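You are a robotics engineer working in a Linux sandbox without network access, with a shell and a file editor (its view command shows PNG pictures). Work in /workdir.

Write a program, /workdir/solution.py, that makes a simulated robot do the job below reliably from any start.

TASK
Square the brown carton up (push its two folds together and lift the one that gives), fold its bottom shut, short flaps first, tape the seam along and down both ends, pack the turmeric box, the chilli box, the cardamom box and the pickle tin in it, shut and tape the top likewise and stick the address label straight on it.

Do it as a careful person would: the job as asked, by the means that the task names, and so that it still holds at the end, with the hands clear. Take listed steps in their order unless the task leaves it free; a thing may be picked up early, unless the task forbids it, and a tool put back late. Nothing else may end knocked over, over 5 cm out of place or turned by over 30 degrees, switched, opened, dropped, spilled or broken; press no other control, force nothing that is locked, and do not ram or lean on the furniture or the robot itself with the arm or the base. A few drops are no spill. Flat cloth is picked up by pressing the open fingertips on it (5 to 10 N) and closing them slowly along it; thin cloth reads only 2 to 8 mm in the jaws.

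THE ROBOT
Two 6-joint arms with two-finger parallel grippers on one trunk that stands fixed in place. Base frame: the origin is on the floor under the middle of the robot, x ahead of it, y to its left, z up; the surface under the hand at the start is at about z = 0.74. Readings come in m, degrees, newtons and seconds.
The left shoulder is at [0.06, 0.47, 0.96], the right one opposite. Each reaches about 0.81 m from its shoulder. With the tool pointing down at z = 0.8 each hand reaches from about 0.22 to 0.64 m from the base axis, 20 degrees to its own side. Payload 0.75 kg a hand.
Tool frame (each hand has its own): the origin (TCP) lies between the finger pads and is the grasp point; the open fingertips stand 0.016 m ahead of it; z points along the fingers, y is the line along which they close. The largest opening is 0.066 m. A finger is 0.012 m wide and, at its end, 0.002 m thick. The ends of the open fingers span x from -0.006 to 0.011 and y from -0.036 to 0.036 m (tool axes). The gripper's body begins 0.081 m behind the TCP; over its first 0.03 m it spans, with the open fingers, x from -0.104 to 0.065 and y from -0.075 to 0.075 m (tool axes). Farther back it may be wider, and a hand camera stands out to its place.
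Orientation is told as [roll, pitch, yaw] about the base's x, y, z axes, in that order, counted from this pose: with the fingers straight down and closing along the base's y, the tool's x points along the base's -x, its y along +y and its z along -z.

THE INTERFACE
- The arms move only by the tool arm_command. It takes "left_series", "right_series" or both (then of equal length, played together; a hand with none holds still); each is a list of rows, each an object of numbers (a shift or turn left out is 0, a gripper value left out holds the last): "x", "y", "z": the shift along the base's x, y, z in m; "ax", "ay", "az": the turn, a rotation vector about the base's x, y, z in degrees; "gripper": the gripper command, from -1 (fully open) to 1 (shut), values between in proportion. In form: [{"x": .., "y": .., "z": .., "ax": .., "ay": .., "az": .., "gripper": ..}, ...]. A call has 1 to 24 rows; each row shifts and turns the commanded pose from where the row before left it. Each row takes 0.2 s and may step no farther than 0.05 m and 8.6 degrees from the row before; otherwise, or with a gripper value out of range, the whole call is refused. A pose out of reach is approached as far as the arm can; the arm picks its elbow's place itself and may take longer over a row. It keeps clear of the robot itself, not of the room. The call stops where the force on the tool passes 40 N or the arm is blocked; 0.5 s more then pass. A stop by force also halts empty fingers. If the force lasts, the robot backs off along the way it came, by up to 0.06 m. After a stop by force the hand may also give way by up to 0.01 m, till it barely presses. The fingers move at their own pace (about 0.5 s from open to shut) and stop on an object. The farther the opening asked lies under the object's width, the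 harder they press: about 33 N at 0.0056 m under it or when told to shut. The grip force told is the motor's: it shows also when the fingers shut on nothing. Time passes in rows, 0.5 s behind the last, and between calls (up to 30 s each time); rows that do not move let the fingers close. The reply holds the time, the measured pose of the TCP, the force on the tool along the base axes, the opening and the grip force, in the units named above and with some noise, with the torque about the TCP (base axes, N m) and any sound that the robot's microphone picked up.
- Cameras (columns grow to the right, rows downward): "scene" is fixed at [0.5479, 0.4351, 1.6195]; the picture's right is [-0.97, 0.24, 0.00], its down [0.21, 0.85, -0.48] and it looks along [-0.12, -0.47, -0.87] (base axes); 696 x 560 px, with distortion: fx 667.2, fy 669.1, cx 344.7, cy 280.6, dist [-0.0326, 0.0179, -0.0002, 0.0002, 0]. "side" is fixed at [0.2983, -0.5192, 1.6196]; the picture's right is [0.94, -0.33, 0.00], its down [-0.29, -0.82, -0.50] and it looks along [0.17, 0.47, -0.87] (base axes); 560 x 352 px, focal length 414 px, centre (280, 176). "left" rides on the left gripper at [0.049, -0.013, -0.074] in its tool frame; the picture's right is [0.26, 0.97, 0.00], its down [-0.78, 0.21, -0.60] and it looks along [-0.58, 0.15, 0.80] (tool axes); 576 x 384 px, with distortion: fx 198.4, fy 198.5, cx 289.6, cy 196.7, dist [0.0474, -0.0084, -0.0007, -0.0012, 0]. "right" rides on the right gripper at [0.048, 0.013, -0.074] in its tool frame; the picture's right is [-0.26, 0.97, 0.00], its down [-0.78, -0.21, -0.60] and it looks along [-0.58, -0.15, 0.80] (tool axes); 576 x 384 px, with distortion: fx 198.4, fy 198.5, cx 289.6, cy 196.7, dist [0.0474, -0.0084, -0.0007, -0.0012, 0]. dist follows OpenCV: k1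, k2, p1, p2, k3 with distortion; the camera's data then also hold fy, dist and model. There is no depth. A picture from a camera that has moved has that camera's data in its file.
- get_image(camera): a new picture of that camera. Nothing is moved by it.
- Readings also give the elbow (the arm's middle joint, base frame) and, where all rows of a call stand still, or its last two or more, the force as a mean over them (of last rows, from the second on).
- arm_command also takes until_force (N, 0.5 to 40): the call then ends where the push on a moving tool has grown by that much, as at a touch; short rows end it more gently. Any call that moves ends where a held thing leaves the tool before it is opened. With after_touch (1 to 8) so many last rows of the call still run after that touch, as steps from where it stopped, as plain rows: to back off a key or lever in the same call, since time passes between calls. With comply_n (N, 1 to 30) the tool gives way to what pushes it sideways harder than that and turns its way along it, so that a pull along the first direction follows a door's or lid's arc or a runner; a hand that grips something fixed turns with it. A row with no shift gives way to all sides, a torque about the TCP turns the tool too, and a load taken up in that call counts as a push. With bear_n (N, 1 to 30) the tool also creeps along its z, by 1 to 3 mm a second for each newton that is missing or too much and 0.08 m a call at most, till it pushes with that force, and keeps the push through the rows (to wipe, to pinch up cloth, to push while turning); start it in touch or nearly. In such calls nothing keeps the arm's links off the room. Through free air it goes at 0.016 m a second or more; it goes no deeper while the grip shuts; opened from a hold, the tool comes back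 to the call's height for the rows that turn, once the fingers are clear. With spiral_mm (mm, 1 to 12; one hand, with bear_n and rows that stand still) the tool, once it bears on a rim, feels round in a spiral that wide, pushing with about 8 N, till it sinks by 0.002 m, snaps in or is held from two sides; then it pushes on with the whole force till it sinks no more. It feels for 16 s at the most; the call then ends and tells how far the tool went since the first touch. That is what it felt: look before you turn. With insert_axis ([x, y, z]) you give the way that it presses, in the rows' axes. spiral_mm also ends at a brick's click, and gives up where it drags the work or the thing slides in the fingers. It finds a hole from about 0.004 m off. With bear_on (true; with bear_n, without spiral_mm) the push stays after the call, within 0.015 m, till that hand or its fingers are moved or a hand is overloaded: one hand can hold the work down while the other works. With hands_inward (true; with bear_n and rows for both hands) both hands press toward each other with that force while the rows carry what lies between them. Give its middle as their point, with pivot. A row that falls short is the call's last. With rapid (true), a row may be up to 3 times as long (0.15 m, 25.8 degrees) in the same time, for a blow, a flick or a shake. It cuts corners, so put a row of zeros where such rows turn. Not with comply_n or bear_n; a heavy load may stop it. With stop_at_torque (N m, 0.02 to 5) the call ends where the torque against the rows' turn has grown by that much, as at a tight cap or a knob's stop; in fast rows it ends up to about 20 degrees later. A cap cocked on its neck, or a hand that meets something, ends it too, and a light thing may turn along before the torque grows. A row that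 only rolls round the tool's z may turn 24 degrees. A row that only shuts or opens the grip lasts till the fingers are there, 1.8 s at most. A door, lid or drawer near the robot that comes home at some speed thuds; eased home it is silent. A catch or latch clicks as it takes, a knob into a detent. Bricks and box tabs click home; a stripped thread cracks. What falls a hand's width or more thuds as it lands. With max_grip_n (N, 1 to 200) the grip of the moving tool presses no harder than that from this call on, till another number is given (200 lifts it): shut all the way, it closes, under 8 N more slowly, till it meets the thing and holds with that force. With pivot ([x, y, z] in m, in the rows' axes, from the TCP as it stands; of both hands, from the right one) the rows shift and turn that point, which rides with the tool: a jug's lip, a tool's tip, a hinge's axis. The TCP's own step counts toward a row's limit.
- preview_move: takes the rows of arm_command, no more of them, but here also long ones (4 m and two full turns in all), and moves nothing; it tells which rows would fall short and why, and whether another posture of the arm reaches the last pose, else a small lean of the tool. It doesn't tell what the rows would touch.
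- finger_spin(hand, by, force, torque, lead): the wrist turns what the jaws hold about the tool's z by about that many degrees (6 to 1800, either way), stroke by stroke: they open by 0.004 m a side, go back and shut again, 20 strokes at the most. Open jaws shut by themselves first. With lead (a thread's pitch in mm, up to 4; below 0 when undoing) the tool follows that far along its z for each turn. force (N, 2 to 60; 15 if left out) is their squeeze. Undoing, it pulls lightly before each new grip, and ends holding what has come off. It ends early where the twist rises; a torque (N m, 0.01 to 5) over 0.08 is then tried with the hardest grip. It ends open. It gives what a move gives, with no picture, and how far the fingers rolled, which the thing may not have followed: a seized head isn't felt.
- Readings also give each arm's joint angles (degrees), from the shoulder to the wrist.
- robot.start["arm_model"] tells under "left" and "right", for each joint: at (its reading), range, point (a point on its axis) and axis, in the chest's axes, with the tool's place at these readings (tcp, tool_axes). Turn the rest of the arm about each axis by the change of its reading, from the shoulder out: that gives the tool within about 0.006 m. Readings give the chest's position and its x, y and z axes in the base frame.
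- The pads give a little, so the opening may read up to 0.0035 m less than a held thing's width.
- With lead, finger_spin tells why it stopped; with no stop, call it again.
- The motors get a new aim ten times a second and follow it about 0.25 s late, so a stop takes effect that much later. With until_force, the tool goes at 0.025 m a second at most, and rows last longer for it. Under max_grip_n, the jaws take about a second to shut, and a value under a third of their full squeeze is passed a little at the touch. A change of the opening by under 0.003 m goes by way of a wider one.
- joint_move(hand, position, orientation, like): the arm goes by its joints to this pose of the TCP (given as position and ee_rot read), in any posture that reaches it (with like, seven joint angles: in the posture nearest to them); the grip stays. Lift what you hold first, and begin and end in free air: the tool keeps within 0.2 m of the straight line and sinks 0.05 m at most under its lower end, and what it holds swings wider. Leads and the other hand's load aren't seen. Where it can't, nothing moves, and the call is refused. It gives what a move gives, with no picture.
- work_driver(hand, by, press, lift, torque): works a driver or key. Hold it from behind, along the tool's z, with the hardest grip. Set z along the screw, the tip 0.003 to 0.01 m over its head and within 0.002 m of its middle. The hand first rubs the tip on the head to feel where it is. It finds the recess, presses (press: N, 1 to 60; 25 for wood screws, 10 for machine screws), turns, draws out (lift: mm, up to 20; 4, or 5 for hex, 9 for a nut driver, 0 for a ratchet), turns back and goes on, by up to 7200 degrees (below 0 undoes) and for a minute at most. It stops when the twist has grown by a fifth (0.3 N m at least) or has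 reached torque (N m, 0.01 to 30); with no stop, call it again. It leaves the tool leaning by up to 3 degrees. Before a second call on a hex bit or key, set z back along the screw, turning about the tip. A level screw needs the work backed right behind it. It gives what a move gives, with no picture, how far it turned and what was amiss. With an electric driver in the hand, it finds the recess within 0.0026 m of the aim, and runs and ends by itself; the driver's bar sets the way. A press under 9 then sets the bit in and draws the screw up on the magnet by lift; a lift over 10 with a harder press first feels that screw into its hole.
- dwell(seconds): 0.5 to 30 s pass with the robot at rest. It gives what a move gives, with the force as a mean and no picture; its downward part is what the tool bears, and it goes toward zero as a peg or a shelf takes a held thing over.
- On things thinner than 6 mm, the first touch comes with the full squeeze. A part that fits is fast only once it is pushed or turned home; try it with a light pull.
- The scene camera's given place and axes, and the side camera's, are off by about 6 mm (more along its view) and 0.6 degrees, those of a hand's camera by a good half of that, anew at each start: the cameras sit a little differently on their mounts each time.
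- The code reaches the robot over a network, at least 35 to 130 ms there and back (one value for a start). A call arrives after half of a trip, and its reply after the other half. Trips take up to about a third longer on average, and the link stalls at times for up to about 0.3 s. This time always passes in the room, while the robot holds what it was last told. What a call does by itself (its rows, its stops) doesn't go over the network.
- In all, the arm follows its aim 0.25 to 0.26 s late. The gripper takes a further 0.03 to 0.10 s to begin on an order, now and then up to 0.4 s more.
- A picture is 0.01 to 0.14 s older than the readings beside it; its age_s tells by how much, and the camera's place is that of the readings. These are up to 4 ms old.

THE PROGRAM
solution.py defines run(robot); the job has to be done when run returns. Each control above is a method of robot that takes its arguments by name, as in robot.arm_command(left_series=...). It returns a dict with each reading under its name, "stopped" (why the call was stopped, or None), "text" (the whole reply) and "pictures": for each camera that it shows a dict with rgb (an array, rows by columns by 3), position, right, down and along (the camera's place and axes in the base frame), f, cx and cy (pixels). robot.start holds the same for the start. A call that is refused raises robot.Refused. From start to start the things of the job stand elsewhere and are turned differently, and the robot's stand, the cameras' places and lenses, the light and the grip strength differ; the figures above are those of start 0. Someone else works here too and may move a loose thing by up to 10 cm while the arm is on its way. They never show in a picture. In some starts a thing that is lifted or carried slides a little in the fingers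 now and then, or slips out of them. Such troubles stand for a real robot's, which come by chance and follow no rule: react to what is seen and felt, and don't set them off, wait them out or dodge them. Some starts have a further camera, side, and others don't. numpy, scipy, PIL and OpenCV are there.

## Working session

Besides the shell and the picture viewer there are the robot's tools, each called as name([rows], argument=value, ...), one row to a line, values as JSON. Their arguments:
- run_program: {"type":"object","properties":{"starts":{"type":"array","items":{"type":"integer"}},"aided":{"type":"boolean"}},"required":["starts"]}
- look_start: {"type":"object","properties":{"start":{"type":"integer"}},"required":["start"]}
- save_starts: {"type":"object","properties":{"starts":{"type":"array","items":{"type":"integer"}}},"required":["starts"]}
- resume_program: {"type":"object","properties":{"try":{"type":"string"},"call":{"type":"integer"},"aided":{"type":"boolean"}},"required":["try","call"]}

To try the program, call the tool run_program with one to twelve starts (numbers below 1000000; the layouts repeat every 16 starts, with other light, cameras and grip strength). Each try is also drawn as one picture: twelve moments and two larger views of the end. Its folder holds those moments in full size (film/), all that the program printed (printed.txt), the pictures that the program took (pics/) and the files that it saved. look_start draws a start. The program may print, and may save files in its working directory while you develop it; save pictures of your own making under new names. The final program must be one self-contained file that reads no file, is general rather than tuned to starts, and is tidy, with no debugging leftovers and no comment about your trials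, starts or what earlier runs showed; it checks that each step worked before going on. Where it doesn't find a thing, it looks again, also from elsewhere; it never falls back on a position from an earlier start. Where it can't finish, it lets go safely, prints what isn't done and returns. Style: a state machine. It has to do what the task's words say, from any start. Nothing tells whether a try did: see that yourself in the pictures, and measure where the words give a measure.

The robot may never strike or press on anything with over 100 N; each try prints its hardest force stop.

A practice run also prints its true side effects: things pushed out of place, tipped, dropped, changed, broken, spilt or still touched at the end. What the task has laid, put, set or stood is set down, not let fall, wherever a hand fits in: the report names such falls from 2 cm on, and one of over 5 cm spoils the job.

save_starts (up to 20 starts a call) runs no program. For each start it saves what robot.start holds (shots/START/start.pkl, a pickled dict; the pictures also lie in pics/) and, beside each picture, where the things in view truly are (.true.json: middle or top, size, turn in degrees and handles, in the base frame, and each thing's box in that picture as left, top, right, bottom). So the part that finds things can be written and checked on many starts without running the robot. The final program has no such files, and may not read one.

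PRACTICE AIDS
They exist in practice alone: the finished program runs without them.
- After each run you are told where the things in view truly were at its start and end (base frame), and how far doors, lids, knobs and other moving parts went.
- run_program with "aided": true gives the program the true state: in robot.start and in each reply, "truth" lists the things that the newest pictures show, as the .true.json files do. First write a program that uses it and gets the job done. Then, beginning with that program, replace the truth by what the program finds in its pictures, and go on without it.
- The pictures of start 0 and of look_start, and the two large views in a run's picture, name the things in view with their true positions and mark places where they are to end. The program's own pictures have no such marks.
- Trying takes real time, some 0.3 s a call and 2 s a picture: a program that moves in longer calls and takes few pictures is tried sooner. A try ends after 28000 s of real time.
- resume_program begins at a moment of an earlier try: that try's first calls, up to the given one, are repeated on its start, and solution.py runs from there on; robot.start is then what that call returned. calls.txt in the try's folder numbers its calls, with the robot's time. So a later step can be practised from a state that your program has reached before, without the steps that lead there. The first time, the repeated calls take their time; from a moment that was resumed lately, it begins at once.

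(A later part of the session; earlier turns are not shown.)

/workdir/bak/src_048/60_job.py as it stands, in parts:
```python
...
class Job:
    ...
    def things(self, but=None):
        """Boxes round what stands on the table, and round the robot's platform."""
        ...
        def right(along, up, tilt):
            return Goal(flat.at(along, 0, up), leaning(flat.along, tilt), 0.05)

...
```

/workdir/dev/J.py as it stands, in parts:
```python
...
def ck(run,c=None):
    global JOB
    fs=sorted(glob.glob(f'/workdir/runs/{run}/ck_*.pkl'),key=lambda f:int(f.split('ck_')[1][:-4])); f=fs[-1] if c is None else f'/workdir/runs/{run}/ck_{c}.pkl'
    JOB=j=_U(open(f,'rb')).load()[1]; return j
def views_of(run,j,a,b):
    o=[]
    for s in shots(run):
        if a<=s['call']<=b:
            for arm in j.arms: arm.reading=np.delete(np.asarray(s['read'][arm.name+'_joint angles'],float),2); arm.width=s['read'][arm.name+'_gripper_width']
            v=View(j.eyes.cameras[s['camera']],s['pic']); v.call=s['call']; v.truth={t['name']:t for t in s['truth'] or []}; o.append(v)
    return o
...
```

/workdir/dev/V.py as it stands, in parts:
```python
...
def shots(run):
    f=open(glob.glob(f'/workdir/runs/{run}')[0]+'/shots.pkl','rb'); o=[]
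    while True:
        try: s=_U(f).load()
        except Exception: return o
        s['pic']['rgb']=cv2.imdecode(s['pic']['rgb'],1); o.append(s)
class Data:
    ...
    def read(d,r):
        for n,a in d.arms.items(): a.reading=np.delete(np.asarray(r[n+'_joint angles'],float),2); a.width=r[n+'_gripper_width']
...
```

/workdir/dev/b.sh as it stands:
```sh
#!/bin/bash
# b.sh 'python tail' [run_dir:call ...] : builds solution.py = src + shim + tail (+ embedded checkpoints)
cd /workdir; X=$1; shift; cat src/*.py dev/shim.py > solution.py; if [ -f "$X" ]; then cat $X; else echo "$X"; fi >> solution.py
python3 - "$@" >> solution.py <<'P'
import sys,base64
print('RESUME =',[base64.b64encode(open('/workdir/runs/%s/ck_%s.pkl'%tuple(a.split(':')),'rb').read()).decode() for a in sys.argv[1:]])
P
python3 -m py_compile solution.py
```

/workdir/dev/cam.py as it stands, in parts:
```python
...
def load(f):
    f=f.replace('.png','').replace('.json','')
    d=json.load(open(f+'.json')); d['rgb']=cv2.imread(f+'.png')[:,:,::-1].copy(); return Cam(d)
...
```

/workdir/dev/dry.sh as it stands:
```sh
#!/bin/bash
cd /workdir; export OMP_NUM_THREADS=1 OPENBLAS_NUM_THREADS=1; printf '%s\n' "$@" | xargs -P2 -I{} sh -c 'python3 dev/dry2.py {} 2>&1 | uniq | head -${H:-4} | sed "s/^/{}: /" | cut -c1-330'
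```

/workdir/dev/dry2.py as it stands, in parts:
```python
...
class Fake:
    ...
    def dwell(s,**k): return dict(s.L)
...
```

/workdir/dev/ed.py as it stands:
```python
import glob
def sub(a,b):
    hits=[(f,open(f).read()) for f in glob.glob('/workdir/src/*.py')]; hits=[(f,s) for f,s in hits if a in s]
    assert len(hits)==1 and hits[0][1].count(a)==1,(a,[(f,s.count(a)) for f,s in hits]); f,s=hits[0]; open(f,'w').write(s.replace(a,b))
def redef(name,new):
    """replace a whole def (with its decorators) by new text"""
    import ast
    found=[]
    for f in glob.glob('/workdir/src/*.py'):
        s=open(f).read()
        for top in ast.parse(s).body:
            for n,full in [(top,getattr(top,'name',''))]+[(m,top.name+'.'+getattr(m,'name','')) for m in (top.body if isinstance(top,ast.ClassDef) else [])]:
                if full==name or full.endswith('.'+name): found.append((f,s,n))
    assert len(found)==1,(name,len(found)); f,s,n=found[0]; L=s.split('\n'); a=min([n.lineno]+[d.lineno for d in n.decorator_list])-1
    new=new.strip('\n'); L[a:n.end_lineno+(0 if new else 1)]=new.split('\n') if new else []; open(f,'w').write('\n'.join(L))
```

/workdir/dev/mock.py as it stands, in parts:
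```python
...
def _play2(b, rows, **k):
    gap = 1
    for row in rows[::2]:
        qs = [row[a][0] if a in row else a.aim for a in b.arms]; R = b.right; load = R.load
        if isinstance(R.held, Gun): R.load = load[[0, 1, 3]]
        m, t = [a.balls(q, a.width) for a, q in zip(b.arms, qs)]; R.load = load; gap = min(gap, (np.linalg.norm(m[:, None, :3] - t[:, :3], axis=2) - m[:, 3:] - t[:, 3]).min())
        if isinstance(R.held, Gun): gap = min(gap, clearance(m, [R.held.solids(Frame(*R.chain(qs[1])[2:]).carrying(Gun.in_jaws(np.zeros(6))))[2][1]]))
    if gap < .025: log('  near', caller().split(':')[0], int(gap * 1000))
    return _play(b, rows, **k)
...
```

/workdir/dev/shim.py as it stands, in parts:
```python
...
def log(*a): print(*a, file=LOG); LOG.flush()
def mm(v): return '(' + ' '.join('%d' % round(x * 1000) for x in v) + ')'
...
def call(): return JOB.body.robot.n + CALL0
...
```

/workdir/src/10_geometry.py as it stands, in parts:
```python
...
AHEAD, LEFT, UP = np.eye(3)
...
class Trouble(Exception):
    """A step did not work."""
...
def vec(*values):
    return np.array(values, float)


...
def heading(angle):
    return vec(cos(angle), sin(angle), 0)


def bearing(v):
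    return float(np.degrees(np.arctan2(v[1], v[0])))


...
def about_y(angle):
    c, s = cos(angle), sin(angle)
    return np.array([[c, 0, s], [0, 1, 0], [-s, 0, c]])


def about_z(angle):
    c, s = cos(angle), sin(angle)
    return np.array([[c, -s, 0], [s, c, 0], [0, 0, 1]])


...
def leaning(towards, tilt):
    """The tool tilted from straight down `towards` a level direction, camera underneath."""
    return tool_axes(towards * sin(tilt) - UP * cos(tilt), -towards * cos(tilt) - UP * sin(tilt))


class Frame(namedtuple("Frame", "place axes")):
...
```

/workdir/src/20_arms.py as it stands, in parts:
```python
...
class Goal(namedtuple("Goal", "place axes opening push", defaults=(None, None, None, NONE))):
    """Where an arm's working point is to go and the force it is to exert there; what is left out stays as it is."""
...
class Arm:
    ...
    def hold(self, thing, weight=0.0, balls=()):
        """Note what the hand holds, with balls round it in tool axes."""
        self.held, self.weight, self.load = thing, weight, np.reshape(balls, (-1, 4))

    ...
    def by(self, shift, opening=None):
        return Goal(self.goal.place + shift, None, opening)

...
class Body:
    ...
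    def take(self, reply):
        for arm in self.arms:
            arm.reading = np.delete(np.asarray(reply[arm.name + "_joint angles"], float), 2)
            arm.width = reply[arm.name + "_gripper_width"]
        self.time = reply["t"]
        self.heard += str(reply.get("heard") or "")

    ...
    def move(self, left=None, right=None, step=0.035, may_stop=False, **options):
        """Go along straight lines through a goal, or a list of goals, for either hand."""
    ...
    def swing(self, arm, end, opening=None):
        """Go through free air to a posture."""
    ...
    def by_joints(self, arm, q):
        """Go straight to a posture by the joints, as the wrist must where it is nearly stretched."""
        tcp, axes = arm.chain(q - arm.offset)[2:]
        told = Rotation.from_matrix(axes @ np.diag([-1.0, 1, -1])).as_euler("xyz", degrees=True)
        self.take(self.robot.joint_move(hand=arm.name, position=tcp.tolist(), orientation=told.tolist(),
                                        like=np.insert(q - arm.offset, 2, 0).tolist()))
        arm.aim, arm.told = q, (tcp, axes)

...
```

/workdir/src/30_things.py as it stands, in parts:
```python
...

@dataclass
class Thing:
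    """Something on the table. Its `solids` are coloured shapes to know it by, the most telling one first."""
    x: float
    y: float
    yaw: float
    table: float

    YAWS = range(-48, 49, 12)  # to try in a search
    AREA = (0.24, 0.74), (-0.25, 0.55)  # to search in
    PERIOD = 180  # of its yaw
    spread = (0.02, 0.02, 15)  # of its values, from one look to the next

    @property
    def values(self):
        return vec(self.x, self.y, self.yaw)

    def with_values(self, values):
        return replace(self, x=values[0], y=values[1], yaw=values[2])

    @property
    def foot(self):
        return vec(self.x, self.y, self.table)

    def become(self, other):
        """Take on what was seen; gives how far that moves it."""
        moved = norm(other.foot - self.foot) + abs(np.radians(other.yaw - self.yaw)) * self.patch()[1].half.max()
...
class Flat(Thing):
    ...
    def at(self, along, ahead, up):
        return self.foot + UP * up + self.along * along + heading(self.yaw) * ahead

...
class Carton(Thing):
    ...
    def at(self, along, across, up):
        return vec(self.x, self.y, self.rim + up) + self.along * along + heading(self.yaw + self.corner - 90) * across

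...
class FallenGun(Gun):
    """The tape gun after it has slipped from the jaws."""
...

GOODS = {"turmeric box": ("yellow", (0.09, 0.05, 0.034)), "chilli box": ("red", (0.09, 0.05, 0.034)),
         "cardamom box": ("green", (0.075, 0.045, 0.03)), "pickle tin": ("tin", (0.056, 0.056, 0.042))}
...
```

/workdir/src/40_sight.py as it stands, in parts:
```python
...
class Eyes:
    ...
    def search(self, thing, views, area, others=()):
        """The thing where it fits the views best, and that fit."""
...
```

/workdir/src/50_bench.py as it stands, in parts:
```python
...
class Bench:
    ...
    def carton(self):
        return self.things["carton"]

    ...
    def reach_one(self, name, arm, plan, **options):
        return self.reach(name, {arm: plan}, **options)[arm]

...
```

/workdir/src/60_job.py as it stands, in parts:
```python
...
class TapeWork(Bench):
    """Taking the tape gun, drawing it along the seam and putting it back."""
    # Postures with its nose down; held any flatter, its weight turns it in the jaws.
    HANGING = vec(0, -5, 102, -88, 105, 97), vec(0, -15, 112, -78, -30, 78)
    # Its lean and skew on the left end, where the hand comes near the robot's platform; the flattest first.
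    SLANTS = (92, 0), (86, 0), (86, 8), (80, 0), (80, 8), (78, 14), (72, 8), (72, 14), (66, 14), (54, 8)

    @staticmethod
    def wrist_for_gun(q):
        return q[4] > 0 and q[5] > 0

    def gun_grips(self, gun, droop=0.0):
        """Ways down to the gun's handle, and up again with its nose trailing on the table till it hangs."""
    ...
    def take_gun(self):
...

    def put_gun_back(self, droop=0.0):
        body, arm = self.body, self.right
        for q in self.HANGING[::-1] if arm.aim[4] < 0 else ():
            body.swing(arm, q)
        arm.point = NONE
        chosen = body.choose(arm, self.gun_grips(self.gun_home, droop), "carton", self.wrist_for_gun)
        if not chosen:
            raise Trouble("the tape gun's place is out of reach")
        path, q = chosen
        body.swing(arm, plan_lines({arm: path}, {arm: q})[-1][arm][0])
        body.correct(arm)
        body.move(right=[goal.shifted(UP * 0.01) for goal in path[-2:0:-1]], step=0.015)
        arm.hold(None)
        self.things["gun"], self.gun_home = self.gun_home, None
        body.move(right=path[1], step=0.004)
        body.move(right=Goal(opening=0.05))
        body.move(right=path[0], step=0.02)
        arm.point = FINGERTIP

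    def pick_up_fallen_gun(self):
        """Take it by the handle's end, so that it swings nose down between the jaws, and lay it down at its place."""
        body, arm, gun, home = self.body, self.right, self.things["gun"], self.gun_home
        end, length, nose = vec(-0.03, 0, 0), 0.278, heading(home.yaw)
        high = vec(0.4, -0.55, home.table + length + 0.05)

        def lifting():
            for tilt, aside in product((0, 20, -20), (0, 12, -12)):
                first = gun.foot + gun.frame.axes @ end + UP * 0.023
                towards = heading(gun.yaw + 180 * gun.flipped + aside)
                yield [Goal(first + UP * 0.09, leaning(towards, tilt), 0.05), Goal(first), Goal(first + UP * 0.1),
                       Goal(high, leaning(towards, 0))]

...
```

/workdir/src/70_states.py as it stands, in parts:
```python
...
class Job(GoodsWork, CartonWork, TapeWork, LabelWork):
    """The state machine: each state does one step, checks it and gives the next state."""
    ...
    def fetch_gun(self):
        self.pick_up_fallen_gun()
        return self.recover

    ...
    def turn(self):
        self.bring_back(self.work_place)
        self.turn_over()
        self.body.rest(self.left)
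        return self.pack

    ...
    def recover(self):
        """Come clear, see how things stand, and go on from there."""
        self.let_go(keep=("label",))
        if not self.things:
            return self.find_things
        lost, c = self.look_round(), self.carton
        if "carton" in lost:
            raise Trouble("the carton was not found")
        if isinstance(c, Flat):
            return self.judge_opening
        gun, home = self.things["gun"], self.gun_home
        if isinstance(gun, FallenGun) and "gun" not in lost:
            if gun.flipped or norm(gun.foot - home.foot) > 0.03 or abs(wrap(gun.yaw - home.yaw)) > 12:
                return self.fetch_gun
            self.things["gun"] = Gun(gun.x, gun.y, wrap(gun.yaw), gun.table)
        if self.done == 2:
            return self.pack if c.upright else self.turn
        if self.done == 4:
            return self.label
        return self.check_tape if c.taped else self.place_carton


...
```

```bash
cd /workdir; cat > /tmp/e.py <<'E'
exec(open('/workdir/dev/ed.py').read())
sub('''    def put_gun_back(self, droop=0.0):
        body, arm = self.body, self.right
''','''    def put_gun_back(self, droop=0.0):
        """Lay it down at its place; till the top is shut, no nearer than leaves the hand room for the flaps."""
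        body, arm, place = self.body, self.right, replace(self.gun_home)
        if not self.carton.upright:
            place.y = min(place.y, -0.545)
''')
sub("self.gun_grips(self.gun_home, droop)","self.gun_grips(place, droop)")
sub('self.things["gun"], self.gun_home = self.gun_home, None','self.things["gun"] = place')
E
python3 /tmp/e.py; cat > dev/x21.py <<'E'
# drop the gun on purpose and recover, three times
N=[0]
def _mr(j):
    N[0]+=1
    if N[0]>3: raise Halt
    log('== DROP',N[0],call()); j.take_gun(); b=j.body
    if N[0]==2: b.swing(j.right,j.HANGING[0])
    if N[0]==3: b.move(right=j.right.by(vec(-.06,-.1,-.15)))
    if N[0]==1: b.by_joints(j.right,j.right.aim+vec(0,0,0,0,35,0))
    b.move(right=Goal(opening=.04)); b.take(b.robot.dwell(seconds=.5)); b.move(right=Goal(opening=0))
    if 'DRY' in globals(): j.right.hold(None); j.things['gun']=FallenGun(*((.454,-.689,97),(.5,-.5,-130),(.4,-.5,5))[N[0]-1],j.table.height,N[0]!=2)
    raise Trouble('dropped')
_mr.__name__='make_room'; Job.make_room=_mr
Job.judge_opening=lambda j: j.make_room
STOP=lambda j,n,k: n=='recover' and k>9
E
python3 - <<'E'
exec(open('/workdir/dev/ed.py').read())
sub('''        if isinstance(c, Flat):
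            return self.judge_opening
''','')
sub('''        if self.done == 2:
''','''        if isinstance(c, Flat):
            return self.judge_opening
        if self.done == 2:
''')
E
dev/b.sh dev/x21.py; H=8 dev/dry.sh 64 65 68 76 78 79; grep -n "width" dev/dry2.py | cut -c1-250
```

```text
64: Trouble in make_room: dropped.
64: Trouble in fetch_gun: the tape gun is not in the jaws.
64: Not done: square the carton; shut and tape the bottom; pack the goods; shut and tape the top; stick the label on straight.
64: 64 dry ok, t 353.0 pics 179 cpu 1 {'find_things': 1, 'recover': 9, 'fetch_gun': 8}
65: Trouble in make_room: dropped.
65: Trouble in fetch_gun: the tape gun is not in the jaws.
65: Not done: square the carton; shut and tape the bottom; pack the goods; shut and tape the top; stick the label on straight.
65: 65 dry ok, t 355.4 pics 179 cpu 1 {'find_things': 1, 'recover': 9, 'fetch_gun': 8}
68: Trouble in make_room: dropped.
68: Trouble in fetch_gun: the tape gun is not in the jaws.
68: Not done: square the carton; shut and tape the bottom; pack the goods; shut and tape the top; stick the label on straight.
68: 68 dry ok, t 354.4 pics 179 cpu 1 {'find_things': 1, 'recover': 9, 'fetch_gun': 8}
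76: Trouble in make_room: dropped.
76: Trouble in fetch_gun: the tape gun is not in the jaws.
76: Not done: square the carton; shut and tape the bottom; pack the goods; shut and tape the top; stick the label on straight.
76: 76 dry ok, t 352.6 pics 179 cpu 1 {'find_things': 1, 'recover': 9, 'fetch_gun': 8}
78: Trouble in make_room: dropped.
78: Trouble in fetch_gun: the tape gun is not in the jaws.
78: Not done: square the carton; shut and tape the bottom; pack the goods; shut and tape the top; stick the label on straight.
78: 78 dry ok, t 353.4 pics 179 cpu 1 {'find_things': 1, 'recover': 9, 'fetch_gun': 8}
79: Trouble in make_room: dropped.
79: Trouble in fetch_gun: the tape gun is not in the jaws.
79: Not done: square the carton; shut and tape the bottom; pack the goods; shut and tape the top; stick the label on straight.
79: 79 dry ok, t 355.0 pics 179 cpu 1 {'find_things': 1, 'recover': 9, 'fetch_gun': 8}
29:                    s.L[h+'_gripper_width']=w
```

```bash
cd /workdir; sed -n 24,30p dev/dry2.py | cut -c1-420
```

```text
                    w=round((1-r['gripper'])*.033,4)
                    if w==0:
                        f=sys._getframe()
                        while f and f.f_code.co_name!='lift_good': f=f.f_back
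                        w=f.f_locals['good'].size[1] if f else .0217 if 'take_gun' in names else .0024 if 'crease_long_flap' in names else .0065 if 'fold_short_flaps' in names else 0
                    s.L[h+'_gripper_width']=w
            s.L[h+'_joint angles']=list(np.insert(s.q[h],2,0))
```

```bash
cd /workdir; sed -i "s/.0217 if 'take_gun' in names/.0217 if 'take_gun' in names or 'pick_up_fallen_gun' in names/" dev/dry2.py; H=8 dev/dry.sh 64 65 68 76 78 79 | grep -v dropped; grep "fallen" /tmp/dry/65/log.txt | head -12 | cut -c1-120
```

```text
65: Traceback (most recent call last):
65:   File "/workdir/dev/dry2.py", line 38, in <module>
65:     F=Fake(); M.run(F); print(arg,'dry ok, t',F.L['t'],'pics',F.pics,'cpu %.0f'%time.process_time(), dict(M.SEEN))
65:               ~~~~~^^^
65:   File "/workdir/solution.py", line 2304, in run
65:     try: _run(robot)
65:          ~~~~^^^^^^^
64: Traceback (most recent call last):
64:   File "/workdir/dev/dry2.py", line 38, in <module>
64:     F=Fake(); M.run(F); print(arg,'dry ok, t',F.L['t'],'pics',F.pics,'cpu %.0f'%time.process_time(), dict(M.SEEN))
64:               ~~~~~^^^
64:   File "/workdir/solution.py", line 2304, in run
64:     try: _run(robot)
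64:          ~~~~^^^^^^^
68: Traceback (most recent call last):
68:   File "/workdir/dev/dry2.py", line 38, in <module>
68:     F=Fake(); M.run(F); print(arg,'dry ok, t',F.L['t'],'pics',F.pics,'cpu %.0f'%time.process_time(), dict(M.SEEN))
68:               ~~~~~^^^
68:   File "/workdir/solution.py", line 2304, in run
68:     try: _run(robot)
68:          ~~~~^^^^^^^
76: Traceback (most recent call last):
76:   File "/workdir/dev/dry2.py", line 38, in <module>
76:     F=Fake(); M.run(F); print(arg,'dry ok, t',F.L['t'],'pics',F.pics,'cpu %.0f'%time.process_time(), dict(M.SEEN))
76:               ~~~~~^^^
76:   File "/workdir/solution.py", line 2304, in run
76:     try: _run(robot)
76:          ~~~~^^^^^^^
78: Traceback (most recent call last):
78:   File "/workdir/dev/dry2.py", line 38, in <module>
78:     F=Fake(); M.run(F); print(arg,'dry ok, t',F.L['t'],'pics',F.pics,'cpu %.0f'%time.process_time(), dict(M.SEEN))
78:               ~~~~~^^^
78:   File "/workdir/solution.py", line 2304, in run
78:     try: _run(robot)
78:          ~~~~^^^^^^^
79: Traceback (most recent call last):
79:   File "/workdir/dev/dry2.py", line 38, in <module>
79:     F=Fake(); M.run(F); print(arg,'dry ok, t',F.L['t'],'pics',F.pics,'cpu %.0f'%time.process_time(), dict(M.SEEN))
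79:               ~~~~~^^^
79:   File "/workdir/solution.py", line 2304, in run
79:     try: _run(robot)
79:          ~~~~^^^^^^^
   a 83 pick_up_fallen_gun:1806 r (458 -719 852) e(0 0 0) [-32 30 88 -1 61 -134] 3.6s
   m 87 pick_up_fallen_gun:1807 | r (458 -719 762) e(0 0 0) F[0 0 0] w50.0 q5=48 T-0.04
   m 88 pick_up_fallen_gun:1808 | r (458 -719 762) e(0 0 0) F[0 0 0] w21.7 q5=48 T-0.04
   m 88 pick_up_fallen_gun:1812 | r (458 -719 762) e(0 0 0) F[0 0 0] w21.7 q5=48 T-0.04
  XX IndexError('index 1 is out of bounds for axis 0 with size 1') ['fetch_gun:2087', 'pick_up_fallen_gun:1812', 'move:4
```

```bash
cd /workdir; sed -i 's/isinstance(R.held, Gun)/type(R.held) is Gun/' dev/mock.py; H=8 dev/dry.sh 64 65 68 76 78 79 | grep -v dropped | head -24; grep "fallen" /tmp/dry/65/log.txt | head -12 | cut -c1-120
```

```text
64: halted
64: 64 dry ok, t 373.6 pics 128 cpu 1 {'find_things': 1, 'recover': 6, 'fetch_gun': 3}
65: halted
65: 65 dry ok, t 378.2 pics 128 cpu 1 {'find_things': 1, 'recover': 6, 'fetch_gun': 3}
68: halted
68: 68 dry ok, t 376.8 pics 128 cpu 1 {'find_things': 1, 'recover': 6, 'fetch_gun': 3}
76: halted
76: 76 dry ok, t 373.0 pics 128 cpu 1 {'find_things': 1, 'recover': 6, 'fetch_gun': 3}
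78: halted
78: 78 dry ok, t 372.8 pics 128 cpu 1 {'find_things': 1, 'recover': 6, 'fetch_gun': 3}
79: halted
79: 79 dry ok, t 375.6 pics 128 cpu 1 {'find_things': 1, 'recover': 6, 'fetch_gun': 3}
   a 83 pick_up_fallen_gun:1806 r (458 -719 852) e(0 0 0) [-32 30 88 -1 61 -134] 3.6s
   m 87 pick_up_fallen_gun:1807 | r (458 -719 762) e(0 0 0) F[0 0 0] w50.0 q5=48 T-0.04
   m 88 pick_up_fallen_gun:1808 | r (458 -719 762) e(0 0 0) F[0 0 0] w21.7 q5=48 T-0.04
   m 90 pick_up_fallen_gun:1812 | r (400 -550 1067) e(0 0 0) F[0 0 0] w21.7 q5=89 T-0.04
   a 91 pick_up_fallen_gun:1813 r (679 -591 1075) e(0 0 0) [-16 33 48 18 61 -33] 3.6s
   m 93 pick_up_fallen_gun:1814 | r (484 -623 809) e(0 0 0) F[0 0 0] w21.7 q5=46 T-0.04
   m 94 pick_up_fallen_gun:1817 | r (481 -624 765) e(0 0 0) F[0 0 0] w21.7 q5=46 T-0.04
   m 95 pick_up_fallen_gun:1818 | r (481 -624 765) e(0 0 0) F[0 0 0] w50.0 q5=46 T-0.04
   m 96 pick_up_fallen_gun:1819 | r (481 -624 848) e(0 0 0) F[0 0 0] w50.0 q5=57 T-0.04
   a 162 pick_up_fallen_gun:1806 r (519 -477 852) e(0 0 0) [-1 28 91 -1 60 125] 4.6s
   m 166 pick_up_fallen_gun:1807 | r (519 -477 762) e(0 0 0) F[0 0 0] w50.0 q5=47 T-0.04
   m 167 pick_up_fallen_gun:1808 | r (519 -477 762) e(0 0 0) F[0 0 0] w21.7 q5=47 T-0.04
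```

run_program(starts=[15,1,4,12], aided=true)

```text
start 15: the program ran to its end; ended at 215 s after 142 calls; force stops 0; side effects: none; picture: runs/062_start15/film.png
truly, at the start (base frame, m): brown carton middle [0.403, -0.124, 0.742], turned -78.0 degrees; turmeric box middle [0.382, 0.075, 0.757], turned 25.0 degrees; brown carton inside top [0.359, -0.133, 0.828], turned -78.0 degrees; chilli box middle [0.39, 0.241, 0.757], turned -168.0 degrees; cardamom box middle [0.561, 0.114, 0.755], turned 73.0 degrees; pickle tin middle [0.496, 0.277, 0.761], turned -88.0 degrees; address label middle [0.593, 0.254, 0.815], turned -94.0 degrees; brown carton left bottom flap middle [0.308, -0.108, 0.749], turned to 0.0 degrees (shut 90.0, open 0.0); brown carton left wall middle [0.396, -0.09, 0.749], turned to 2.0 degrees (shut 90.0, open 0.0); brown carton front bottom flap middle [0.311, -0.143, 0.742], turned to 0.0 degrees (shut 90.0, open 0.0); brown carton left top flap middle [0.484, -0.072, 0.749], turned to 0.0 degrees (shut 90.0, open 0.0); brown carton front top flap middle [0.495, -0.106, 0.742], turned to 0.0 degrees (shut 90.0, open 0.0); brown carton back bottom flap middle [0.345, -0.31, 0.752], turned to 0.0 degrees (shut 90.0, open 0.0); brown carton back wall middle [0.437, -0.291, 0.752], turned to 178.0 degrees (shut 90.0, open 0.0); brown carton back top flap middle [0.529, -0.272, 0.752], turned to 0.0 degrees (shut 90.0, open 0.0)
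truly, at the end (base frame, m): brown carton middle [0.39, -0.1, 0.742], turned -75.0 degrees; turmeric box middle [0.382, 0.075, 0.757], turned 25.0 degrees; brown carton inside top [0.347, -0.112, 0.828], turned -75.0 degrees; chilli box middle [0.39, 0.241, 0.757], turned -168.0 degrees; cardamom box middle [0.561, 0.114, 0.755], turned 73.0 degrees; pickle tin middle [0.496, 0.277, 0.761], turned -88.0 degrees; address label middle [0.593, 0.254, 0.815], turned -94.0 degrees; brown carton back bottom flap middle [0.344, -0.289, 0.752], turned to -0.0 degrees (shut 90.0, open 0.0)
truly, parts that move: brown carton left bottom flap turns from 90 (shut) to 0 (open) degrees: 0 at the start, 0 to 0 on the way, 0 at the end; brown carton left wall turns from 90 (shut) to 0 (open) degrees: 2 at the start, 2 to 2 on the way, 2 at the end; brown carton front bottom flap turns from 90 (shut) to 0 (open) degrees: 0 at the start, 0 to 0.2 on the way, 0.2 at the end; brown carton left top flap turns from 90 (shut) to 0 (open) degrees: 0 at the start, 0 to 0 on the way, 0 at the end; brown carton front top flap turns from 90 (shut) to 0 (open) degrees: 0 at the start, 0 to 0 on the way, 0 at the end; brown carton back bottom flap turns from 90 (shut) to 0 (open) degrees: 0 at the start, 0 to 0 on the way, -0 at the end; brown carton back wall turns from 90 (shut) to 0 (open) degrees: 178 at the start, 178 to 178 on the way, 178 at the end; brown carton back top flap turns from 90 (shut) to 0 (open) degrees: 0 at the start, 0 to 0 on the way, -0 at the end
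Trouble in make_room: dropped.
Trouble in make_room: the gun is not in sight.
Trouble in make_room: the gun is not in sight.
halted

start 1: the program ran to its end; ended at 220 s after 142 calls; force stops 0; side effects: none; picture: runs/062_start1/film.png
truly, at the start (base frame, m): brown carton middle [0.46, -0.231, 0.742], turned -92.0 degrees; turmeric box middle [0.382, 0.225, 0.757], turned -31.0 degrees; brown carton inside top [0.415, -0.229, 0.828], turned -92.0 degrees; chilli box middle [0.388, 0.072, 0.757], turned 30.0 degrees; cardamom box middle [0.539, 0.222, 0.755], turned 149.0 degrees; pickle tin middle [0.383, -0.047, 0.761], turned 126.0 degrees; address label middle [0.578, 0.038, 0.815], turned -89.0 degrees; brown carton left bottom flap middle [0.371, -0.192, 0.749], turned to 0.0 degrees (shut 90.0, open 0.0); brown carton front bottom flap middle [0.366, -0.227, 0.742], turned to 0.0 degrees (shut 90.0, open 0.0); brown carton left wall middle [0.461, -0.196, 0.749], turned to 2.0 degrees (shut 90.0, open 0.0); brown carton back bottom flap middle [0.359, -0.397, 0.752], turned to 0.0 degrees (shut 90.0, open 0.0); brown carton back wall middle [0.453, -0.401, 0.752], turned to 178.0 degrees (shut 90.0, open 0.0); brown carton left top flap middle [0.551, -0.199, 0.749], turned to 0.0 degrees (shut 90.0, open 0.0); brown carton front top flap middle [0.554, -0.235, 0.742], turned to 0.0 degrees (shut 90.0, open 0.0); brown carton right bottom flap middle [0.362, -0.432, 0.745], turned to -0.0 degrees (shut 90.0, open 0.0); brown carton right wall middle [0.452, -0.436, 0.745], turned to 2.0 degrees (shut 90.0, open 0.0)
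truly, at the end (base frame, m): turmeric box middle [0.382, 0.225, 0.757], turned -31.0 degrees; brown carton inside top [0.403, -0.193, 0.829], turned -89.0 degrees; chilli box middle [0.388, 0.072, 0.757], turned 30.0 degrees; cardamom box middle [0.539, 0.222, 0.755], turned 149.0 degrees; pickle tin middle [0.383, -0.047, 0.761], turned 126.0 degrees; address label middle [0.578, 0.038, 0.815], turned -89.0 degrees; brown carton back bottom flap middle [0.356, -0.364, 0.752], turned to 0.4 degrees (shut 90.0, open 0.0); brown carton right bottom flap middle [0.36, -0.399, 0.745], turned to -0.1 degrees (shut 90.0, open 0.0); brown carton back wall middle [0.449, -0.363, 0.752], turned to 178.0 degrees (shut 90.0, open 0.0); brown carton right wall middle [0.45, -0.398, 0.745], turned to 2.0 degrees (shut 90.0, open 0.0)
truly, parts that move: brown carton left bottom flap turns from 90 (shut) to 0 (open) degrees: 0 at the start, 0 to 0.6 on the way, 0.6 at the end; brown carton front bottom flap turns from 90 (shut) to 0 (open) degrees: 0 at the start, -0.3 to 0 on the way, -0.3 at the end; brown carton left wall turns from 90 (shut) to 0 (open) degrees: 2 at the start, 2 to 2 on the way, 2 at the end; brown carton back bottom flap turns from 90 (shut) to 0 (open) degrees: 0 at the start, 0 to 0.4 on the way, 0.4 at the end; brown carton back wall turns from 90 (shut) to 0 (open) degrees: 178 at the start, 178 to 178 on the way, 178 at the end; brown carton left top flap turns from 90 (shut) to 0 (open) degrees: 0 at the start, -0.4 to 0 on the way, -0.4 at the end; brown carton front top flap turns from 90 (shut) to 0 (open) degrees: 0 at the start, 0 to 0.5 on the way, 0.5 at the end; brown carton right bottom flap turns from 90 (shut) to 0 (open) degrees: -0 at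 the start, -0.1 to -0 on the way, -0.1 at the end
Trouble in make_room: dropped.
Trouble in make_room: the gun is not in sight.
Trouble in make_room: the gun is not in sight.
halted

start 4: the program ran to its end; ended at 330 s after 201 calls; force stops 0; side effects: pa gun on the floor; picture: runs/062_start4/film.png
truly, at the start (base frame, m): turmeric box middle [0.446, 0.02, 0.757], turned -6.0 degrees; brown carton inside top [0.47, -0.183, 0.828], turned -94.0 degrees; chilli box middle [0.438, 0.157, 0.757], turned 25.0 degrees; cardamom box middle [0.547, 0.028, 0.755], turned -98.0 degrees; pickle tin middle [0.507, 0.291, 0.761], turned -64.0 degrees; address label middle [0.657, 0.147, 0.815], turned -63.0 degrees; brown carton front bottom flap middle [0.421, -0.18, 0.742], turned to 0.0 degrees (shut 90.0, open 0.0); brown carton left bottom flap middle [0.427, -0.145, 0.749], turned to 0.0 degrees (shut 90.0, open 0.0); brown carton back bottom flap middle [0.41, -0.35, 0.752], turned to 0.0 degrees (shut 90.0, open 0.0); brown carton right bottom flap middle [0.412, -0.385, 0.745], turned to -0.0 degrees (shut 90.0, open 0.0); brown carton left wall middle [0.516, -0.151, 0.749], turned to 2.0 degrees (shut 90.0, open 0.0); brown carton back wall middle [0.503, -0.356, 0.752], turned to 178.0 degrees (shut 90.0, open 0.0); brown carton right wall middle [0.501, -0.391, 0.745], turned to 2.0 degrees (shut 90.0, open 0.0); brown carton front top flap middle [0.608, -0.192, 0.742], turned to 0.0 degrees (shut 90.0, open 0.0); brown carton left top flap middle [0.606, -0.157, 0.749], turned to 0.0 degrees (shut 90.0, open 0.0); brown carton back top flap middle [0.597, -0.361, 0.752], turned to 0.0 degrees (shut 90.0, open 0.0)
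truly, at the end (base frame, m): turmeric box middle [0.446, 0.02, 0.757], turned -6.0 degrees; brown carton inside top [0.471, -0.182, 0.829], turned -94.0 degrees; chilli box middle [0.438, 0.157, 0.757], turned 25.0 degrees; cardamom box middle [0.547, 0.028, 0.755], turned -98.0 degrees; pickle tin middle [0.507, 0.291, 0.761], turned -64.0 degrees; address label middle [0.657, 0.147, 0.815], turned -63.0 degrees; brown carton back bottom flap middle [0.41, -0.348, 0.751], turned to 0.3 degrees (shut 90.0, open 0.0); brown carton right bottom flap middle [0.412, -0.384, 0.745], turned to 0.1 degrees (shut 90.0, open 0.0)
truly, parts that move: brown carton front bottom flap turns from 90 (shut) to 0 (open) degrees: 0 at the start, 0 to 0 on the way, -0 at the end; brown carton left bottom flap turns from 90 (shut) to 0 (open) degrees: 0 at the start, 0 to 0.4 on the way, 0.4 at the end; brown carton back bottom flap turns from 90 (shut) to 0 (open) degrees: 0 at the start, 0 to 0.3 on the way, 0.3 at the end; brown carton right bottom flap turns from 90 (shut) to 0 (open) degrees: -0 at the start, -0 to 0.1 on the way, 0.1 at the end; brown carton left wall turns from 90 (shut) to 0 (open) degrees: 2 at the start, 2 to 2 on the way, 2 at the end; brown carton back wall turns from 90 (shut) to 0 (open) degrees: 178 at the start, 178 to 178 on the way, 178 at the end; brown carton right wall turns from 90 (shut) to 0 (open) degrees: 2 at the start, 2 to 2 on the way, 2 at the end; brown carton front top flap turns from 90 (shut) to 0 (open) degrees: 0 at the start, 0 to 0.1 on the way, 0.1 at the end
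Trouble in make_room: dropped.
Trouble in make_room: dropped.
Trouble in make_room: the gun is not in sight.
halted

start 12: the program ran to its end; ended at 330 s after 202 calls; force stops 0; side effects: pa gun on the floor; picture: runs/062_start12/film.png
truly, at the start (base frame, m): brown carton middle [0.446, -0.235, 0.742], turned -90.0 degrees; turmeric box middle [0.336, -0.058, 0.757], turned -23.0 degrees; brown carton inside top [0.401, -0.235, 0.828], turned -90.0 degrees; chilli box middle [0.376, 0.054, 0.757], turned -87.0 degrees; cardamom box middle [0.472, -0.069, 0.755], turned 82.0 degrees; pickle tin middle [0.397, 0.166, 0.761], turned 62.0 degrees; address label middle [0.566, 0.015, 0.815], turned -90.0 degrees; brown carton back wall middle [0.446, -0.405, 0.752], turned to 178.0 degrees (shut 90.0, open 0.0); brown carton back top flap middle [0.54, -0.405, 0.752], turned to 0.0 degrees (shut 90.0, open 0.0); brown carton right wall middle [0.446, -0.44, 0.745], turned to 2.0 degrees (shut 90.0, open 0.0); brown carton back bottom flap middle [0.352, -0.405, 0.752], turned to 0.0 degrees (shut 90.0, open 0.0); brown carton right top flap middle [0.536, -0.44, 0.745], turned to -0.0 degrees (shut 90.0, open 0.0); brown carton right bottom flap middle [0.356, -0.44, 0.745], turned to -0.0 degrees (shut 90.0, open 0.0); brown carton left wall middle [0.446, -0.2, 0.749], turned to 2.0 degrees (shut 90.0, open 0.0); brown carton front top flap middle [0.54, -0.235, 0.742], turned to 0.0 degrees (shut 90.0, open 0.0); brown carton front bottom flap middle [0.352, -0.235, 0.742], turned to 0.0 degrees (shut 90.0, open 0.0)
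truly, at the end (base frame, m): turmeric box middle [0.336, -0.058, 0.757], turned -23.0 degrees; brown carton inside top [0.4, -0.234, 0.828], turned -90.0 degrees; chilli box middle [0.376, 0.054, 0.757], turned -87.0 degrees; cardamom box middle [0.472, -0.069, 0.755], turned 82.0 degrees; pickle tin middle [0.397, 0.166, 0.761], turned 62.0 degrees; address label middle [0.566, 0.015, 0.815], turned -90.0 degrees; brown carton back bottom flap middle [0.352, -0.404, 0.752], turned to 0.1 degrees (shut 90.0, open 0.0); brown carton right bottom flap middle [0.356, -0.439, 0.745], turned to 0.2 degrees (shut 90.0, open 0.0); brown carton back wall middle [0.446, -0.403, 0.752], turned to 178.0 degrees (shut 90.0, open 0.0); brown carton right wall middle [0.446, -0.439, 0.745], turned to 2.0 degrees (shut 90.0, open 0.0)
truly, parts that move: brown carton back wall turns from 90 (shut) to 0 (open) degrees: 178 at the start, 178 to 178 on the way, 178 at the end; brown carton back top flap turns from 90 (shut) to 0 (open) degrees: 0 at the start, 0 to 0.2 on the way, 0.2 at the end; brown carton right wall turns from 90 (shut) to 0 (open) degrees: 2 at the start, 2 to 2 on the way, 2 at the end; brown carton back bottom flap turns from 90 (shut) to 0 (open) degrees: 0 at the start, 0 to 0.1 on the way, 0.1 at the end; brown carton right top flap turns from 90 (shut) to 0 (open) degrees: -0 at the start, -0 to 0.1 on the way, 0.1 at the end; brown carton right bottom flap turns from 90 (shut) to 0 (open) degrees: -0 at the start, -0 to 0.2 on the way, 0.2 at the end; brown carton left wall turns from 90 (shut) to 0 (open) degrees: 2 at the start, 2 to 2 on the way, 2 at the end; brown carton front top flap turns from 90 (shut) to 0 (open) degrees: 0 at the start, 0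 to 0 on the way, -0 at the end
Trouble in make_room: dropped.
Trouble in make_room: dropped.
Trouble in make_room: the gun is not in sight.
halted
```

```bash
cd /workdir; for s in 15 1 4 12; do echo "-- $s"; grep "XX\|!!\|DROP\|see.* gun\|== fetch" runs/062_start$s/log.txt | grep -v dropped | cut -c1-150; done
```

```text
-- 15
== DROP 1 42
  see 48 gun moved 0.2 Gun (416 -537) yaw 4.2 sup 0.77 n 263 doubt (5 3) cpu 0.0  | true (510 -514 769) y4.0 t0
== DROP 2 83
  see 89 gun NOT SURE FallenGun (697 -745) yaw 121.6 sup 0.13 n 21 doubt (26 31) cpu 0.3  | true (613 -645 789) y127.0 t90
== DROP 3 113
  see 118 gun NOT SURE FallenGun (232 -509) yaw -87.9 sup 0.06 n 8 doubt (149 33) cpu 0.3  | true (611 -646 789) y129.0 t90
-- 1
== DROP 1 42
  see 48 gun moved 0.8 Gun (511 -619) yaw 9.6 sup 0.68 n 204 doubt (6 3) cpu 0.3  | true (594 -592 769) y8.0 t0
== DROP 2 83
  see 88 gun NOT SURE FallenGun (511 -753) yaw -89.8 sup 0.60 n 12 doubt (28 27) cpu 0.3  | true (499 -676 789) y88.0 t90
== DROP 3 112
  see 118 gun NOT SURE FallenGun (511 -754) yaw -89.3 sup 0.60 n 12 doubt (29 27) cpu 0.3  | true (499 -676 789) y88.0 t90
-- 4
== DROP 1 42
  see 47 gun moved 2.7 Gun (529 -659) yaw 28.3 sup 0.60 n 148 doubt (4 3) cpu 0.3  | true (603 -598 769) y28.0 t0
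== fetch_gun call 84 t 129.1 cpu 28
  see 89 gun moved 1.9 FallenGun (511 -793) yaw 65.7 sup 0.68 n 187 doubt (4 5) cpu 0.3  | true (532 -699 769) y66.0 t0
== DROP 2 126
  see 131 gun moved 2.1 Gun (521 -658) yaw 28.1 sup 0.60 n 149 doubt (5 4) cpu 0.3  | true (595 -598 769) y28.0 t0
== DROP 3 169
  see 176 gun NOT SURE FallenGun (244 -747) yaw -2.2 sup 0.05 n 12 doubt (51 159) cpu 0.3  | true (321 -652 1172) y-161.0 t91
-- 12
== DROP 1 42
  see 47 gun moved 0.7 Gun (357 -691) yaw 10.2 sup 0.69 n 185 doubt (6 3) cpu 0.3  | true (455 -656 769) y10.0 t0
== fetch_gun call 83 t 130.7 cpu 26
  see 89 gun moved 4.0 FallenGun (545 -735) yaw 153.0 sup 0.78 n 108 doubt (9 6) cpu 0.0  | true (475 -674 767) y153.0 t176
== DROP 2 127
  see 133 gun moved 1.1 Gun (346 -691) yaw 11.0 sup 0.69 n 189 doubt (7 4) cpu 0.2  | true (443 -655 769) y11.0 t0
== DROP 3 170
  see 177 gun NOT SURE FallenGun (356 -941) yaw 78.4 sup 0.01 n 1 doubt (187 159) cpu 0.3  | true (201 -720 750) y-12.0 t34
```

```bash
cd /workdir; python3 - <<'E'
import pickle,cv2,numpy as np,glob
ims=[]
for run,c in (('062_start15',89),('062_start1',88)):
  f=open(f'/workdir/runs/{run}/shots.pkl','rb')
  while True:
    try: s=pickle.load(f)
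    except EOFError: break
    if s['camera'] in('right','scene') and c-3<s['call']<=c:
        im=cv2.imdecode(s['pic']['rgb'],1)[...,::-1]; ims.append(im if s['camera']=='right' else cv2.resize(im[20:212,200:488],None,fx=2,fy=2)); print([t for t in s['truth'] if 'gun' in t['name']])
cv2.imwrite('/workdir/v/a.png',np.vstack([np.hstack(ims[:2]),np.hstack(ims[2:4])]))
E
```

```text
[{'name': 'red tape gun', 'centre': [0.613, -0.645, 0.789], 'size': [0.307, 0.125, 0.058], 'yaw': 127.0, 'tilt': 90, 'foot_top_z': [0.676, 0.903], 'handles': [[0.669, -0.72, 0.772]]}]
[{'name': 'red tape gun', 'centre': [0.613, -0.645, 0.789], 'size': [0.307, 0.125, 0.058], 'yaw': 127.0, 'tilt': 90, 'foot_top_z': [0.676, 0.903], 'handles': [[0.669, -0.72, 0.772]]}]
[{'name': 'red tape gun', 'centre': [0.499, -0.676, 0.789], 'size': [0.307, 0.125, 0.058], 'yaw': 88.0, 'tilt': 90, 'foot_top_z': [0.676, 0.903], 'handles': [[0.497, -0.769, 0.772]]}]
[{'name': 'red tape gun', 'centre': [0.499, -0.676, 0.789], 'size': [0.307, 0.125, 0.058], 'yaw': 88.0, 'tilt': 90, 'foot_top_z': [0.676, 0.903], 'handles': [[0.497, -0.769, 0.772]]}]
```

View /workdir/v/a.png

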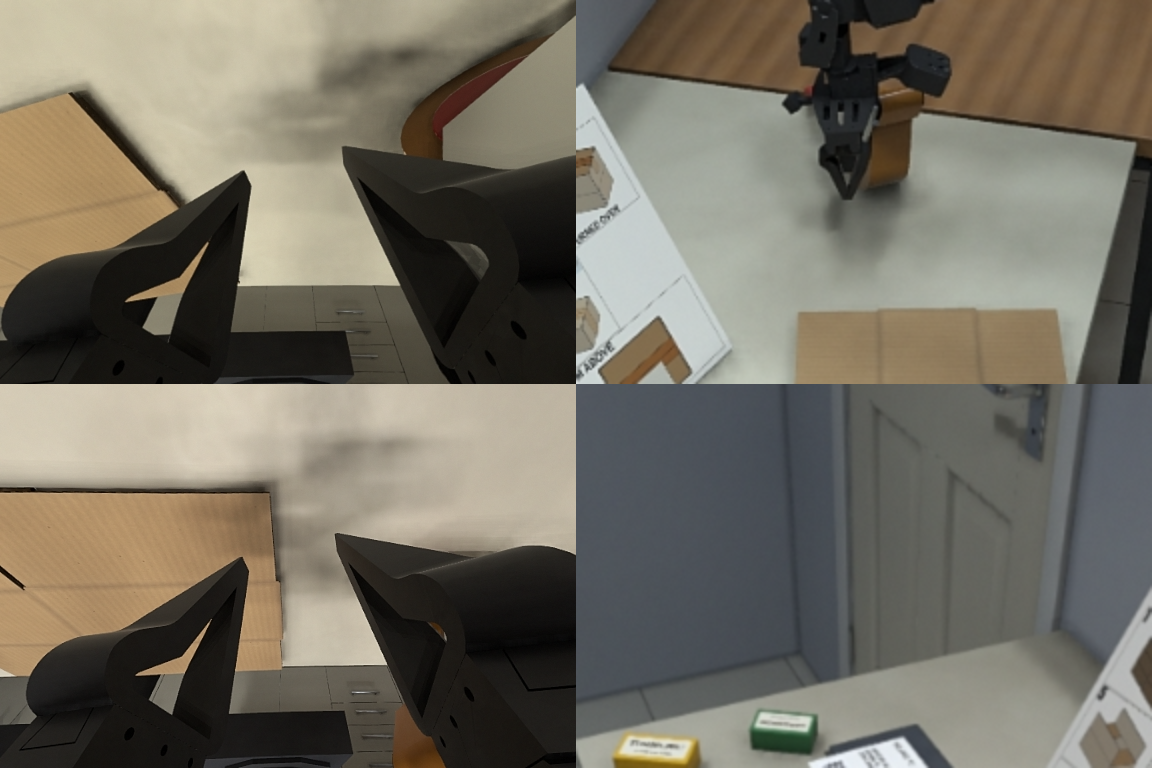

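```bash
cd /workdir; cat > /tmp/e.py <<'E'
exec(open('/workdir/dev/ed.py').read())
import re
p='/workdir/src/30_things.py'; s=open(p).read()
a=s.index('@dataclass\nclass FallenGun'); b=s.index('GOODS = {')
s=s[:a]+'''@dataclass
class FallenGun(Gun):
    """The tape gun after it has slipped from the jaws."""
    roll: int = 0  # about its handle

    YAWS, AREA = range(0, 360, 15), ((0.2, 0.9), (-0.95, -0.2))
    LIES = {0: (0.029, 0), 180: (0.021, 4), -90: (0.032, 21), 90: (0.017, 7)}  # the handle's height and slope at each roll

    @property
    def frame(self):
        height, slope = self.LIES[self.roll]
        return Frame(self.foot + UP * height, about_z(self.yaw) @ about_y(-slope) @ turn(AHEAD * self.roll))

    def forms(self):
        return [replace(self, roll=roll) for roll in self.LIES]

    def patch(self):
        kind, handle = self.solids()[-3]
        return kind, handle._replace(axes=about_z(self.yaw))

    def solids(self, frame=None):
        """Its hub counts only where it faces up."""
        return super().solids(frame)[bool(self.roll):]


'''+s[b:]
open(p,'w').write(s)
sub("gun.yaw + 180 * gun.flipped + aside","gun.yaw + gun.roll + aside")
sub("if gun.flipped or","if gun.roll or")
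sub("vec(0, -5, 102, -88, 105, 97)","vec(10, 6, 91, -88, 105, 97)")
sub('''    def pick_up_fallen_gun(self):''','''    def tip_fallen_gun(self):
        """Push it from its edge onto its side plate."""
        gun = self.things["gun"]

        def plan():
            hub = gun.frame.at(gun.BALLS[2, :3])
            for tilt in (0, 20):
                axes = leaning(heading(bearing(hub - self.right.shoulder)), tilt)
                yield [Goal(hub + gun.frame.axes[:, 2] * out + UP * up, axes, 0.002)
                       for out, up in ((0.06, 0.13), (0.06, 0.036), (-0.025, 0.036), (-0.025, 0.13))]
        self.body.move(right=self.reach_one("gun", self.right, plan)[1:], step=0.008)

    def pick_up_fallen_gun(self):''')
sub('''        self.pick_up_fallen_gun()
''','''        if self.things["gun"].roll % 180:
            self.tip_fallen_gun()
        else:
            self.pick_up_fallen_gun()
''')
sub('''        if isinstance(gun, FallenGun) and "gun" not in lost:
            if gun.roll''','''        if isinstance(gun, FallenGun) and "gun" not in lost:
            if gun.roll''')
E
python3 /tmp/e.py; sed -i 's/j.table.height,N\[0\]!=2)/j.table.height,180*(N[0]!=2))/' dev/x21.py; dev/b.sh dev/x21.py; cat > /tmp/t.py <<'E'
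exec(open('/workdir/dev/J.py').read())
for run,a,b in (('062_start15',60,83),('062_start1',60,83),('062_start4',60,84),('062_start12',60,83),('062_start12',146,170)):
    j=ck(run); V=views_of(run,j,a,b); o=[]
    for f in FallenGun(.56,-.5,0,j.table.height).forms():
        s,fs=j.search(f,V); o+=[f.roll,mm(s.foot[:2]),'%.0f %.2f %d'%(s.yaw,fs.support,fs.count),'S' if fs.sure else '-','|']
    print(run,*o)
E
python3 /tmp/t.py; H=8 dev/dry.sh 64 65 | grep -v dropped
```

```text
062_start15 0 (658 -711) 132 0.12 98 - | 180 (646 -722) 147 0.16 111 - | -90 (665 -724) 128 0.35 226 S | 90 (660 -719) 126 0.22 155 - |
062_start1 0 (509 -759) 78 0.13 120 - | 180 (516 -752) 80 0.14 97 - | -90 (506 -767) 89 0.48 332 S | 90 (510 -764) 84 0.21 144 - |
062_start4 0 (509 -792) 66 0.78 472 S | 180 (507 -791) 87 0.37 207 S | -90 (509 -789) 80 0.26 149 - | 90 (526 -776) -118 0.30 91 - |
062_start12 0 (553 -726) 136 0.43 300 S | 180 (543 -736) 152 0.69 317 S | -90 (527 -720) 137 0.19 128 - | 90 (549 -742) 138 0.24 146 - |
062_start12 0 (544 -494) 12 0.04 61 - | 180 (240 -707) -96 0.08 23 - | -90 (248 -682) -93 0.07 19 - | 90 (229 -762) -95 0.12 28 - |
64: halted
64: 64 dry ok, t 372.6 pics 128 cpu 1 {'find_things': 1, 'recover': 6, 'fetch_gun': 3}
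65: halted
65: 65 dry ok, t 376.6 pics 128 cpu 2 {'find_things': 1, 'recover': 6, 'fetch_gun': 3}
```

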